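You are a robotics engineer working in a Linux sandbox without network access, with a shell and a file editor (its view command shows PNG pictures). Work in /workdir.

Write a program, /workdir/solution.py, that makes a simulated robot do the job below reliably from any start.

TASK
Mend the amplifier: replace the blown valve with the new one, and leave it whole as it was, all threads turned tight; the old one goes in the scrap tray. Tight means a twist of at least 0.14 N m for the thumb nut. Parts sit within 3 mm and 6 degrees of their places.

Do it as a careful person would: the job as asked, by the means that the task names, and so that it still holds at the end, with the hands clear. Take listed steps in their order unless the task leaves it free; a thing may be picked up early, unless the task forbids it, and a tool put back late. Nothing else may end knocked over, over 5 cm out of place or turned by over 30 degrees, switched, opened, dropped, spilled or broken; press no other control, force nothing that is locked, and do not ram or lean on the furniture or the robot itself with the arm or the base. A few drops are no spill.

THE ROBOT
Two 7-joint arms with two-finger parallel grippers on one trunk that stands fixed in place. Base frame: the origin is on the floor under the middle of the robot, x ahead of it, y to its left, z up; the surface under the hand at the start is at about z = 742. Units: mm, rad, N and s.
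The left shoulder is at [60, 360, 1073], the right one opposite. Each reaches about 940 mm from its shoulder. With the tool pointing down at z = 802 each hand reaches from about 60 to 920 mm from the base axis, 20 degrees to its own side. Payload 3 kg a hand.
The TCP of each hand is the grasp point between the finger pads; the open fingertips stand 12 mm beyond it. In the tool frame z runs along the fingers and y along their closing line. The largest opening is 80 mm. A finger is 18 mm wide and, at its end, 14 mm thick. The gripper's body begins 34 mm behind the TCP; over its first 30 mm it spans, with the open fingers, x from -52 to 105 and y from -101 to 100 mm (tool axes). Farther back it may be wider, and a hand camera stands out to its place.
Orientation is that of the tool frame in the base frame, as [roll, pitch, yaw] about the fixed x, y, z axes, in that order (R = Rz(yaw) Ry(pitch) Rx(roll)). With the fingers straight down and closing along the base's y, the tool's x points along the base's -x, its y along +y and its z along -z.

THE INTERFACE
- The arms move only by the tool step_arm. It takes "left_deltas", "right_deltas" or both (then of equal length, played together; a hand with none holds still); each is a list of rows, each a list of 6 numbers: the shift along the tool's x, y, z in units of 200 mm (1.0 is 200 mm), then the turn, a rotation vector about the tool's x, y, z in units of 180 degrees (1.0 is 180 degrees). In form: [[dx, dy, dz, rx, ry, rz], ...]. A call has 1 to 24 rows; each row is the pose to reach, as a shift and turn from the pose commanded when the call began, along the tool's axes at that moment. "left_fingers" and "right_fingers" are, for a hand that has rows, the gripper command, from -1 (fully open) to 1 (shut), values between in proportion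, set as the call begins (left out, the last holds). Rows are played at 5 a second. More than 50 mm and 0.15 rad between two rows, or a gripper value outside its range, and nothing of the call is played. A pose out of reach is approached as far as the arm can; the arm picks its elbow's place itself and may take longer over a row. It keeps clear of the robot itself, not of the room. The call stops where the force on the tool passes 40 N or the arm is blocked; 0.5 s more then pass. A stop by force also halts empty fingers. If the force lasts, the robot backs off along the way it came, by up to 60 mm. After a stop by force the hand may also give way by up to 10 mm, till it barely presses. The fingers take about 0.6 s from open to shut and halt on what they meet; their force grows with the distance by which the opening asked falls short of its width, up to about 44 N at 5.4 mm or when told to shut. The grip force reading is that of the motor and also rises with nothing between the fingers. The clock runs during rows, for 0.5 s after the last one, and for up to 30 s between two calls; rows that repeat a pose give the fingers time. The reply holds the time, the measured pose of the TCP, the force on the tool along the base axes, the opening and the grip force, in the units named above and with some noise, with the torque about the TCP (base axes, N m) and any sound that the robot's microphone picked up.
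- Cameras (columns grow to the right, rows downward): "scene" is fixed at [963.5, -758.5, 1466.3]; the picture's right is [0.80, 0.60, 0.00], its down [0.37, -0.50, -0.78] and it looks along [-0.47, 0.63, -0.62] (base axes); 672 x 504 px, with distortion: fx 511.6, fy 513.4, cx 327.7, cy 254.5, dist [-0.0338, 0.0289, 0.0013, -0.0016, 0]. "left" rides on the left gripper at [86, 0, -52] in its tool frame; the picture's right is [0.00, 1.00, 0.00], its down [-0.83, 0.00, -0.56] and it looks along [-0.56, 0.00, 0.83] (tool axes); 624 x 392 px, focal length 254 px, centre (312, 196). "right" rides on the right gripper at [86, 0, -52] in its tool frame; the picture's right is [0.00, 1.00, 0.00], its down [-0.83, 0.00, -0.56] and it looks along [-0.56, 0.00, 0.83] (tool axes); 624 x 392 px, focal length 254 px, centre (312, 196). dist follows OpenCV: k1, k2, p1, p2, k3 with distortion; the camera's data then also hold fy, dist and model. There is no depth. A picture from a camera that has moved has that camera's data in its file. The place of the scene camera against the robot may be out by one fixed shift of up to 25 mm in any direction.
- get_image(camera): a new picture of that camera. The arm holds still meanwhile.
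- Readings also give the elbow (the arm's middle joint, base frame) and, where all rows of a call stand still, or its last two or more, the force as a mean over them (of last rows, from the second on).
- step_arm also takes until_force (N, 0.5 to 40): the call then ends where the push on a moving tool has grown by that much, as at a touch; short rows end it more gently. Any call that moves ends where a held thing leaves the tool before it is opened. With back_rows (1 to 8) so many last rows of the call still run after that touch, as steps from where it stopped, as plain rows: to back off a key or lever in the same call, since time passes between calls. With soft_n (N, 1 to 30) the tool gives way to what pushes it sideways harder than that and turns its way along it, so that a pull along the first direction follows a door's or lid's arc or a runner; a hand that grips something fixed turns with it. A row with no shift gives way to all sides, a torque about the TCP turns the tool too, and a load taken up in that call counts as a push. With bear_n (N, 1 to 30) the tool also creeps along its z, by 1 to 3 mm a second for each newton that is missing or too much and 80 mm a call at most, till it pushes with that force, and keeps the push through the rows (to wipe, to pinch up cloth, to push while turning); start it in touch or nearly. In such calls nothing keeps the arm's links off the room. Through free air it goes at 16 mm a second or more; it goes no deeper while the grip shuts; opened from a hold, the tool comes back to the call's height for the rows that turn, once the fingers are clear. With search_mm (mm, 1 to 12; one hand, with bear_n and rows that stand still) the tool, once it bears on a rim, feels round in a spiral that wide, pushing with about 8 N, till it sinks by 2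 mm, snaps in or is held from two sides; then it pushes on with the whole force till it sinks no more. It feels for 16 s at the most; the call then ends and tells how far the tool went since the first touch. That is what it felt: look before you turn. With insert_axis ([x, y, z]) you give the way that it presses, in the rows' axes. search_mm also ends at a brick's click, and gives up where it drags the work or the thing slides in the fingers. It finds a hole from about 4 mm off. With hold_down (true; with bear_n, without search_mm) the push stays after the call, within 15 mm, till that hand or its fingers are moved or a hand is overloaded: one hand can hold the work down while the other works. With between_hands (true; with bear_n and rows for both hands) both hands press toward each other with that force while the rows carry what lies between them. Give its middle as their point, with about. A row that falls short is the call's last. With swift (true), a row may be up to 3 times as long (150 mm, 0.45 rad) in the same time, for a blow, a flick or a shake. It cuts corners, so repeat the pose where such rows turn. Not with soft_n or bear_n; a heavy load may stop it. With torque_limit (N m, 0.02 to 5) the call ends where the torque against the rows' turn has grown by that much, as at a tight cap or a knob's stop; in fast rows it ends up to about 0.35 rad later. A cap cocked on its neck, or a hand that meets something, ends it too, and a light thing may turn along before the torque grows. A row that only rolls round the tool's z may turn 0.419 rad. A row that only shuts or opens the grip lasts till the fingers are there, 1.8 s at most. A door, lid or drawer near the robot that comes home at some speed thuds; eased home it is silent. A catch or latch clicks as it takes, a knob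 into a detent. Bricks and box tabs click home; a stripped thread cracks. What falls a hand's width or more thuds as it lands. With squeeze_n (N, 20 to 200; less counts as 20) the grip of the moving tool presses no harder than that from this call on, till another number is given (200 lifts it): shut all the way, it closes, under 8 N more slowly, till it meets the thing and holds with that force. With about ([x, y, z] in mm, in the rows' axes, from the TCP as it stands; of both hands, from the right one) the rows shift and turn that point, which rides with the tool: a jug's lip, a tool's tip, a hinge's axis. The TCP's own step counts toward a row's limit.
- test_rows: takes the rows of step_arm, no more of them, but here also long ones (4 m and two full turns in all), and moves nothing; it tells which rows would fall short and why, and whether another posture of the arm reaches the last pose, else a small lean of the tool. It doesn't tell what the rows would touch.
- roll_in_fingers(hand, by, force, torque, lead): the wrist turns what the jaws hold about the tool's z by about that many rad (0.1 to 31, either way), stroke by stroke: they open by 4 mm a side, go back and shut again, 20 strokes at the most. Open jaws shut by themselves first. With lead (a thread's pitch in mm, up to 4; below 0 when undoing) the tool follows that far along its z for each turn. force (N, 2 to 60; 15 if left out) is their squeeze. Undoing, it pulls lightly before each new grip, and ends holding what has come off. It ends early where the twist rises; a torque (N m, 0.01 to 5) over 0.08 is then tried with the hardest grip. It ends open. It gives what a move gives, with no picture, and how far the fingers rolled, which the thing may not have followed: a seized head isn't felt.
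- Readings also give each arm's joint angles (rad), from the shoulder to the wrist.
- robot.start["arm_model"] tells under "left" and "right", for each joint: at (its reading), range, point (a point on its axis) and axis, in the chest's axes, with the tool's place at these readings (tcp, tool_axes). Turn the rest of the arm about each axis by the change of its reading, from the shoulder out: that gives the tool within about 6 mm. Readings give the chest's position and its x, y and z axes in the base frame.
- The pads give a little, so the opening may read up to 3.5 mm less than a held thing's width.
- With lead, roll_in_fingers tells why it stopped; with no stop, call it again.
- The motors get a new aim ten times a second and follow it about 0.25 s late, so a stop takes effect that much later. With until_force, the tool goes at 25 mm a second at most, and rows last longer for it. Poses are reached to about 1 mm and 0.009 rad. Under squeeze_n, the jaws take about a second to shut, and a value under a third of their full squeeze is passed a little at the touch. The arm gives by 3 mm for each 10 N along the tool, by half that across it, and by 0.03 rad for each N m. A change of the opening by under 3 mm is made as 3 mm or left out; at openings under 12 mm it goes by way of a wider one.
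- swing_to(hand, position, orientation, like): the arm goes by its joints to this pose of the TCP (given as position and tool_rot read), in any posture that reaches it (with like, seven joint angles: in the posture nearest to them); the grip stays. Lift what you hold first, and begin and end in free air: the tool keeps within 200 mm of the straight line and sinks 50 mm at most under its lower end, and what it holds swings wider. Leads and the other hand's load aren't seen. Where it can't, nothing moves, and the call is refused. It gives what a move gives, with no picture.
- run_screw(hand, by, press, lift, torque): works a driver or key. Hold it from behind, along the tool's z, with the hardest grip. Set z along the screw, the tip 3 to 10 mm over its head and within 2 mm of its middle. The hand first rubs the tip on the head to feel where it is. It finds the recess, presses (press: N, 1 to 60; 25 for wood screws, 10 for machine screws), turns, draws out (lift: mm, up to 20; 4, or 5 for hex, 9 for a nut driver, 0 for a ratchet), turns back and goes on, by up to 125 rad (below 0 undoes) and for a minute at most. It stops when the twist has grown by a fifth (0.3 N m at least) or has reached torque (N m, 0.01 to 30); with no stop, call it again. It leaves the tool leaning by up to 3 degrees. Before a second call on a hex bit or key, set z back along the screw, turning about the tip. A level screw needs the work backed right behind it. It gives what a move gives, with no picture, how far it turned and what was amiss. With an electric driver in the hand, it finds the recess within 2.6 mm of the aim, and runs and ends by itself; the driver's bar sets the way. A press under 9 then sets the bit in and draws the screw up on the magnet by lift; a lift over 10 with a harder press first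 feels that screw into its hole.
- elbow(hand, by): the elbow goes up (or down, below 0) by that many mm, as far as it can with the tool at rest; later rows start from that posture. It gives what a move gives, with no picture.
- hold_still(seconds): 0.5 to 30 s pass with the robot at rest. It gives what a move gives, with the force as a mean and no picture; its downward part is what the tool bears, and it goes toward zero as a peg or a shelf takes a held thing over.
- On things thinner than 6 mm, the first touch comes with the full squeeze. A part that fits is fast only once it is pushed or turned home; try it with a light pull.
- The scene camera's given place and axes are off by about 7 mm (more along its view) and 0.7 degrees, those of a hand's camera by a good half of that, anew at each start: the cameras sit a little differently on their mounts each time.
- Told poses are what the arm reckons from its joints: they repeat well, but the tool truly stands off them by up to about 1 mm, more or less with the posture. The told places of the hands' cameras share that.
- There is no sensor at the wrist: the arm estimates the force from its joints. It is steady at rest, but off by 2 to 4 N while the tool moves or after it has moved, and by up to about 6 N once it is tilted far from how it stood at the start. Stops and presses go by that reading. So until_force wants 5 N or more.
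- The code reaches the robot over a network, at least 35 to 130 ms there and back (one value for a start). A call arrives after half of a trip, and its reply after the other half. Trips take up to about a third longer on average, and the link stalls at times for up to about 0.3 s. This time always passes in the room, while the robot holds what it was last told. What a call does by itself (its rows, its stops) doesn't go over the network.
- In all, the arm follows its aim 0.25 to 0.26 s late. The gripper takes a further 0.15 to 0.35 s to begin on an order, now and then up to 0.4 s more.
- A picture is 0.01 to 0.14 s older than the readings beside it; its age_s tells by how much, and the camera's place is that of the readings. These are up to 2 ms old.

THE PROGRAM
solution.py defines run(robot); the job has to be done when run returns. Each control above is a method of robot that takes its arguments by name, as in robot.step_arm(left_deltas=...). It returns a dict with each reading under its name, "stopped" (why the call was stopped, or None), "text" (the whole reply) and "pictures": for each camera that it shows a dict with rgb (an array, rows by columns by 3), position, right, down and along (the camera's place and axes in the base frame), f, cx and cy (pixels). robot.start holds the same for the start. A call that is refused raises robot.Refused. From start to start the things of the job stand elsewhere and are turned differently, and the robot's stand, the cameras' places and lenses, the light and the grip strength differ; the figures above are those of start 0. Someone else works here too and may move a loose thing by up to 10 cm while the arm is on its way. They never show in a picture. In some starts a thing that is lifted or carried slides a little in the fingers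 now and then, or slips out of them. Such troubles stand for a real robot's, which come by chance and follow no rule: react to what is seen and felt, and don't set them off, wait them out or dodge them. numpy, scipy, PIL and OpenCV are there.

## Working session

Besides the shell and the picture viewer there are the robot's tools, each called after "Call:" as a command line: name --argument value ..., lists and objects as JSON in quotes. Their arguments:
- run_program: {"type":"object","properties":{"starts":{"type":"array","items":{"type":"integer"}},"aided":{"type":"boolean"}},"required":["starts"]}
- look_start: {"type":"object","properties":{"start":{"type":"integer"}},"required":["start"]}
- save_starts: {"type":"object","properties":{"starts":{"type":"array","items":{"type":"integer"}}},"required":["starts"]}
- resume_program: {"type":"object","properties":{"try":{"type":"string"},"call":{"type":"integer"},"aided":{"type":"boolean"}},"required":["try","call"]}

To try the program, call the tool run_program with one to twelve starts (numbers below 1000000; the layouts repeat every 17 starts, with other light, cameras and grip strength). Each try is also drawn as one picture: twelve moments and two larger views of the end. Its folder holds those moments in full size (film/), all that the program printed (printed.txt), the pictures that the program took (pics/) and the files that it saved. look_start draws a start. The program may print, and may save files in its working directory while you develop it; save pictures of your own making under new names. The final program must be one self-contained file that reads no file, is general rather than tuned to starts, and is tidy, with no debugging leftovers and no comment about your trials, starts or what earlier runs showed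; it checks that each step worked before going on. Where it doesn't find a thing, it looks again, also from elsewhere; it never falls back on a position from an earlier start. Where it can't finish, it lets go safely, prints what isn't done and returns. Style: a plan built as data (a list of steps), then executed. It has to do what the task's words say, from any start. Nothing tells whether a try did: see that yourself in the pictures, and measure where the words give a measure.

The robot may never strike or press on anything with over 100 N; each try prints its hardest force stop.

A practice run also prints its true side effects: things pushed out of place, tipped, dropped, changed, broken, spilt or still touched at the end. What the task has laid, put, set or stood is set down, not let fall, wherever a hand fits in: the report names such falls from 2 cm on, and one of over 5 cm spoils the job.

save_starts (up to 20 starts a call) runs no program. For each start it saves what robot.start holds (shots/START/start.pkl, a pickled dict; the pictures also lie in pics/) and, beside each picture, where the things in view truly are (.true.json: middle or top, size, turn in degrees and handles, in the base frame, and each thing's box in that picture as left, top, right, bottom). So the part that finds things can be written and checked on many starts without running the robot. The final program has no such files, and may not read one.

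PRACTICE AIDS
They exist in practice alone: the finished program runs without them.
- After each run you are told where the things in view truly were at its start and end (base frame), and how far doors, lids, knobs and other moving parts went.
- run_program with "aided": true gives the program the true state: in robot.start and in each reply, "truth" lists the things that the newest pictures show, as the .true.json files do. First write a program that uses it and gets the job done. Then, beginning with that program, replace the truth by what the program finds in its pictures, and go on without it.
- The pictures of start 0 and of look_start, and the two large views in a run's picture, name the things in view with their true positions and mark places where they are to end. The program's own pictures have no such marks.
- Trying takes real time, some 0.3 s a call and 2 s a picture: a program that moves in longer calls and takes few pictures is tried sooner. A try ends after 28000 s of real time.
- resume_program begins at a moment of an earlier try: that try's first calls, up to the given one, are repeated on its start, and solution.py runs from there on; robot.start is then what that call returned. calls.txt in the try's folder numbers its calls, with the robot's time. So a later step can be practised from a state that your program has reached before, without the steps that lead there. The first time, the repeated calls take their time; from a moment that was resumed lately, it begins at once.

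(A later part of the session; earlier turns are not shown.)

```bash
cd /workdir && cat runs/011_start6/printed.txt | cut -c1-250 | head -40; echo; cat runs/010_start6/printed.txt | cut -c1-250 | head -30; echo; cat runs/007_start16/printed.txt | cut -c1-200 | head -60; tail -5 runs/009_start6/calls.txt | cut -c1-300; ls runs/009_start6/pics | head -5
```

```text
Lswing t 316.7 l [ 499.8   23.5 1030.1] d [-0.2 -0.5  0.1] dr [ 0.  -0.  -0.1] F [-1.5, -0.5, 1.7] T [-0.19, -0.17, -0.05] w 28.5 26.2 
[0.033, 0.152, 0.291, 2.393, 1.815, 1.356, -1.002]
    blown valve [([501.0, -1.0, 1030.0], 155.0, 90)]
Rswing t 320.9 r [ 500.   -21.3 1099.8] d [ 0.  -1.3 -0.2] dr [ 0.1  0.1 -0.1] F [1.0, -0.6, 1.1] T [0.15, 0.23, -0.06] w 50.0 0.1 
[0.532, 0.002, 0.124, 1.991, 0.002, 1.148, -0.915]
 t 325.4 r [ 500.1  -19.9 1030.3] d [0.1 0.1 0.3] dr [ 0.1 -0.  -0.1] F [-0.3, -2.2, 1.8] T [0.27, -0.1, 0.01] w 50.0 0.0 
Rgrip t 327.1 r [ 500.6  -20.  1030.3] d [0.6 0.  0.3] dr [ 0.1 -0.  -0.1] F [-0.1, -0.4, 2.9] T [0.09, -0.14, 0.04] w 31.0 26.5 
 t 327.1 l [ 499.6   24.  1029.8] d [-0.4  0.  -0.2] dr [ 0.  -0.  -0.2] F [-2.1, -0.6, 1.8] T [-0.26, -0.21, -0.3] w 28.5 27.3 
 t 328.3 r [ 500.3  -20.  1030. ] d [0.3 0.  0. ] dr [ 0.1  0.1 -0.1] F [-1.1, -0.1, 2.8] T [0.06, -0.14, 0.02] w 30.8 26.4 
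    blown valve [([500.0, 0.0, 1030.0], 153.0, 90)]
tray t 338.8 r [ 496.2 -173.4  770. ] d [0.47 0.47 0.  ] dr [ 0.1 -0.   0. ] F [1.8, -0.4, 0.5] T [0.02, 0.32, -0.05] w 30.8 26.6 stopped in row 10 (right hand): the force on the tool changed by as much as was asked; the commanded pose now 
    blown valve [([517.0, -177.0, 769.0], 60.0, 92)]
[{'name': 'new valve', 'centre': [582.0, -348.0, 762.0], 'size': [32.0, 32.0, 89.0], 'yaw': 77.0, 'tilt': 82, 'foot_top_z': [737.0, 787.0]}]

   SOUND heard: snap
(0, 0, 0) [771.8 161.9 875.8] [-1.2, 0.1, 2.4] -> [774.4 161.7 865. ] [3.5, 0.0, 1.2] 865.0 [([775.0, 161.0, 842.0], -83.0, 2)] [([760.0, 212.0, 817.0], -82.0, 0)]
   SOUND heard: pop
   SOUND heard: snap
(1, 0, 0) [772.5 161.6 875.8] [-1.1, 0.0, 1.9] -> [775.2 161.9 864.9] [2.8, -1.4, 0.7] 864.9 [([776.0, 161.0, 842.0], -83.0, 3)] [([760.0, 212.0, 817.0], -82.0, 0)]
   SOUND heard: pop
   SOUND heard: snap
(0, 2, 0) [772.9 162.7 870. ] [0.7, 0.7, 1.7] -> [774.2 162.3 863.9] [3.6, -1.9, 1.1] 863.9 [([775.0, 162.0, 842.0], -83.0, 2)] [([760.0, 212.0, 817.0], -82.0, 0)]
   SOUND heard: pop
   SOUND heard: snap
(-2, 0, 0) [770.8 161.9 869.8] [0.8, 0.2, 0.7] -> [772.4 161.3 863.2] [4.5, 0.7, 0.4] 863.2 [([774.0, 161.0, 842.0], -84.0, 0)] [([760.0, 212.0, 817.0], -82.0, 0)]
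   SOUND heard: pop
(3, 0, 0) [776.  161.5 876.3] [0.0, -1.2, 1.6] -> [776.3 161.  876. ] [-0.6, -0.1, 2.8] 876.0 [([778.0, 161.0, 855.0], -84.0, 0)] [([760.0, 212.0, 817.0], -82.0, 0)]
   SOUND heard: snap
(0, 0, 5) [772.4 161.  868.9] [0.1, 0.3, 0.9] -> [774.4 161.4 862.9] [2.2, -0.5, 2.2] 862.9 [([775.0, 161.0, 842.0], -79.0, 2)] [([760.0, 212.0, 817.0], -82.0, 0)]
   SOUND heard: pop
   SOUND heard: snap
(0, 0, -10) [772.1 161.8 873.6] [0.3, 0.0, 3.2] -> [774.1 161.3 862.4] [3.3, -0.6, 2.0] 862.4 [([775.0, 161.0, 842.0], -94.0, 2)] [([760.0, 212.0, 817.0], -82.0, 0)]
   SOUND heard: pop
   SOUND heard: snap
(0, 0, 15) [771.6 161.2 872.9] [-0.5, 1.0, 1.7] -> [773.1 161.4 862.2] [2.5, -0.6, -4.7] 862.2 [([774.0, 161.0, 842.0], -70.0, 0)] [([760.0, 212.0, 817.0], -82.0, 0)]
   SOUND heard: pop
(0, 0, 25) [771.9 161.3 872.3] [-1.1, -0.4, 1.8] -> [773.9 161.9 869.5] [1.3, 2.2, 2.5] 869.5 [([775.0, 162.0, 849.0], -61.0, 1)] [([760.0, 212.0, 817.0], -82.0, 0)]

 t 241.2 l [902.  235.  916.9] d [ 0.   1.  -0.1] dr [ 0.1  0.3 -0.5] F [0.9, 1.6, 0.7] T [-0.22, -0.03, 0.1] w 20.6 22.4 
       ([902.0, 235.0, 909.0], 39.0, 1)
 t 243.3 l [901.7 234.  907.1] d [0. 0. 0.] dr [0. 0. 0.] F [-0.4, 2.1, 1.3] T [-0.28, 0.02, -0.11] w 20.6 22.7 stopped in row 7 (left hand): the force on the tool changed by as much as was asked; the
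       ([902.0, 234.0, 899.0], 38.0, 0)
 t 244.1 l [901.6 234.  907.1] d [-0.1  0.   1.5] dr [0.1 0.1 0. ] F [-0.2, 2.5, 2.6] T [-0.24, 0.04, -0.08] w 20.6 22.4 
0 0.01 [901.6 233.9 906.9] [-1.9, 0.5, 4.4]
       ([902.0, 234.0, 899.0], -51.0, 0)
1 0.14 [902.  233.4 904.9] [1.8, -2.5, -1.5]
       ([902.0, 234.0, 899.0], -140.0, 0)
2 -0.14 [902.1 233.3 905.7] [4.3, 0.8, -0.4]
3 0.1 [902.2 233.2 904.9] [2.9, 1.0, -1.8]
4 0.07 [901.7 233.4 904.6] [-1.7, 0.6, 0.5]
       ([902.0, 234.0, 898.0], -52.0, 0)
5 0.08 [901.7 233.3 904.6] [-2.3, 0.1, 0.2]
6 0.08 [901.8 233.1 904.4] [3.3, -1.3, 0.2]
7 0.11 [901.4 233.6 904.3] [-1.7, -1.0, 0.9]
8 -0.18 [901.8 232.9 904.5] [4.5, -1.6, -0.4]
9 0.03 [901.8 232.8 904.1] [1.5, -0.3, 0.3]
10 0.08 [902.  232.5 903.9] [-0.4, 0.4, 1.2]
11 0.08 [901.8 232.7 903. ] [2.1, -1.2, -0.7]
12 0.09 [902.  232.6 902.9] [1.7, -1.9, 0.3]
13 -0.08 [901.6 232.9 903.3] [4.0, -1.8, -0.1]
14 -0.01 [901.6 232.7 902.4] [2.8, -1.2, -0.6]
15 -0.01 [901.4 232.7 902.6] [3.3, -1.1, -0.7]
16 0.09 [901.8 232.6 902.4] [2.0, -0.2, -0.9]
17 0.02 [901.5 232.5 902.3] [2.2, -1.1, -1.3]
18 -0.06 [901.6 232.2 901.9] [2.3, 0.2, -0.4]
19 0.11 [901.5 232.3 901.6] [0.7, -0.4, -0.1]
20 0.05 [901.4 231.8 901.6] [-1.0, -1.4, 0.0]
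21 [0.26, -0.02, 0.06, -0.02, 0.0, 0.05] [901.5 231.9 901.5] [-0.9, -3.1, 0.1] [-0.1  0.1  0.2]
       ([901.0, 233.0, 894.0], -144.0, 0)
22 [0.14, -0.13, -0.17, 0.07, 0.12, 0.06] [901.4 231.6 901.6] [-2.0, -2.0, 0.2] [ 0.  -0.1  0.1]
       ([901.0, 233.0, 894.0], 127.0, 0)
23 [-0.05, 0.15, 0.0, 0.03, -0.15, 0.07] [900.7 232.6 901.7] [-3.2, 0.0, -0.3] [-0.1  0.3  0.3]
       ([901.0, 233.0, 893.0], 55.0, 0)
24 [0.08, 0.25, 0.0, 0.21, 0.3, 0.11] [900.7 232.7 901.8] [-6.4, 1.6, 2.1] [-0.2  0.1  0.1]
       ([901.0, 233.0, 893.0], 49.0, 0)
25 [0.03, 0.3, 0.04, 0.02, 0.02, -0.1] [900.6 232.6 901.8] [-4.7, -2.2, 0.1] [-0.   0.2  0.1]
       ([901.0, 233.0, 893.0], 48.0, 0)
26 [0.12, 0.29, 0.04, 0.06, 0.2, 0.0] [900.5 232.7 901.7] [-2.0, -1.9, -0.4] [ 0.   0.4 -0.1]
       ([901.0, 233.0, 893.0], 47.0, 0)
27 [0.12, 0.08, 0.12, 0.05, 0.04, 0.27] [900.5 232.7 901.9] [-3.6, -2.6, 0.3] [-0.   0.2  0.1]
       ([901.0, 233.0, 893.0], 47.0, 0)
28 [0.18, 0.29, 0.2, -0.13, 0.12, 0.09] [900.7 232.7 901.6] [-3.9, -2.7, 1.4] [-0.4  0.3  0.1]
       ([901.0, 233.0, 893.0], 46.0, 0)
29 [0.04, 0.16, 0.1, -0.03, 0.16, 0.04] [900.7 232.5 901.4] [-4.4, -1.4, 2.1] [-0.1  0.3  0. ]
       ([901.0, 233.0, 893.0], 45.0, 0)
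30 [0.05, 0.19, 0.07, -0.07, 0.13, 0.09] [900.8 232.4 901.8] [-6.8, -0.8, 0.5] [-0.   0.2  0.1]
       ([901.0, 233.0, 893.0], 45.0, 0)
31 [0.12, 0.44, -0.01, 0.01, 0.22, -0.13] [900.8 232.6 902. ] [-3.6, -4.9, 1.6] [-0.2  0.4 -0. ]
       ([901.0, 233.0, 893.0], 44.0, 0)
       ([901.0, 233.0, 893.0], 44.0, 0)
[([814.0, 308.0, 817.0], -44.0, 0)]
200 307.0 s get_image
201 307.8 s step_arm
202 308.0 s get_image
203 308.8 s step_arm
204 308.9 s get_image
000_left.json
000_left.png
000_right.json
000_right.png
000_scene.json
```

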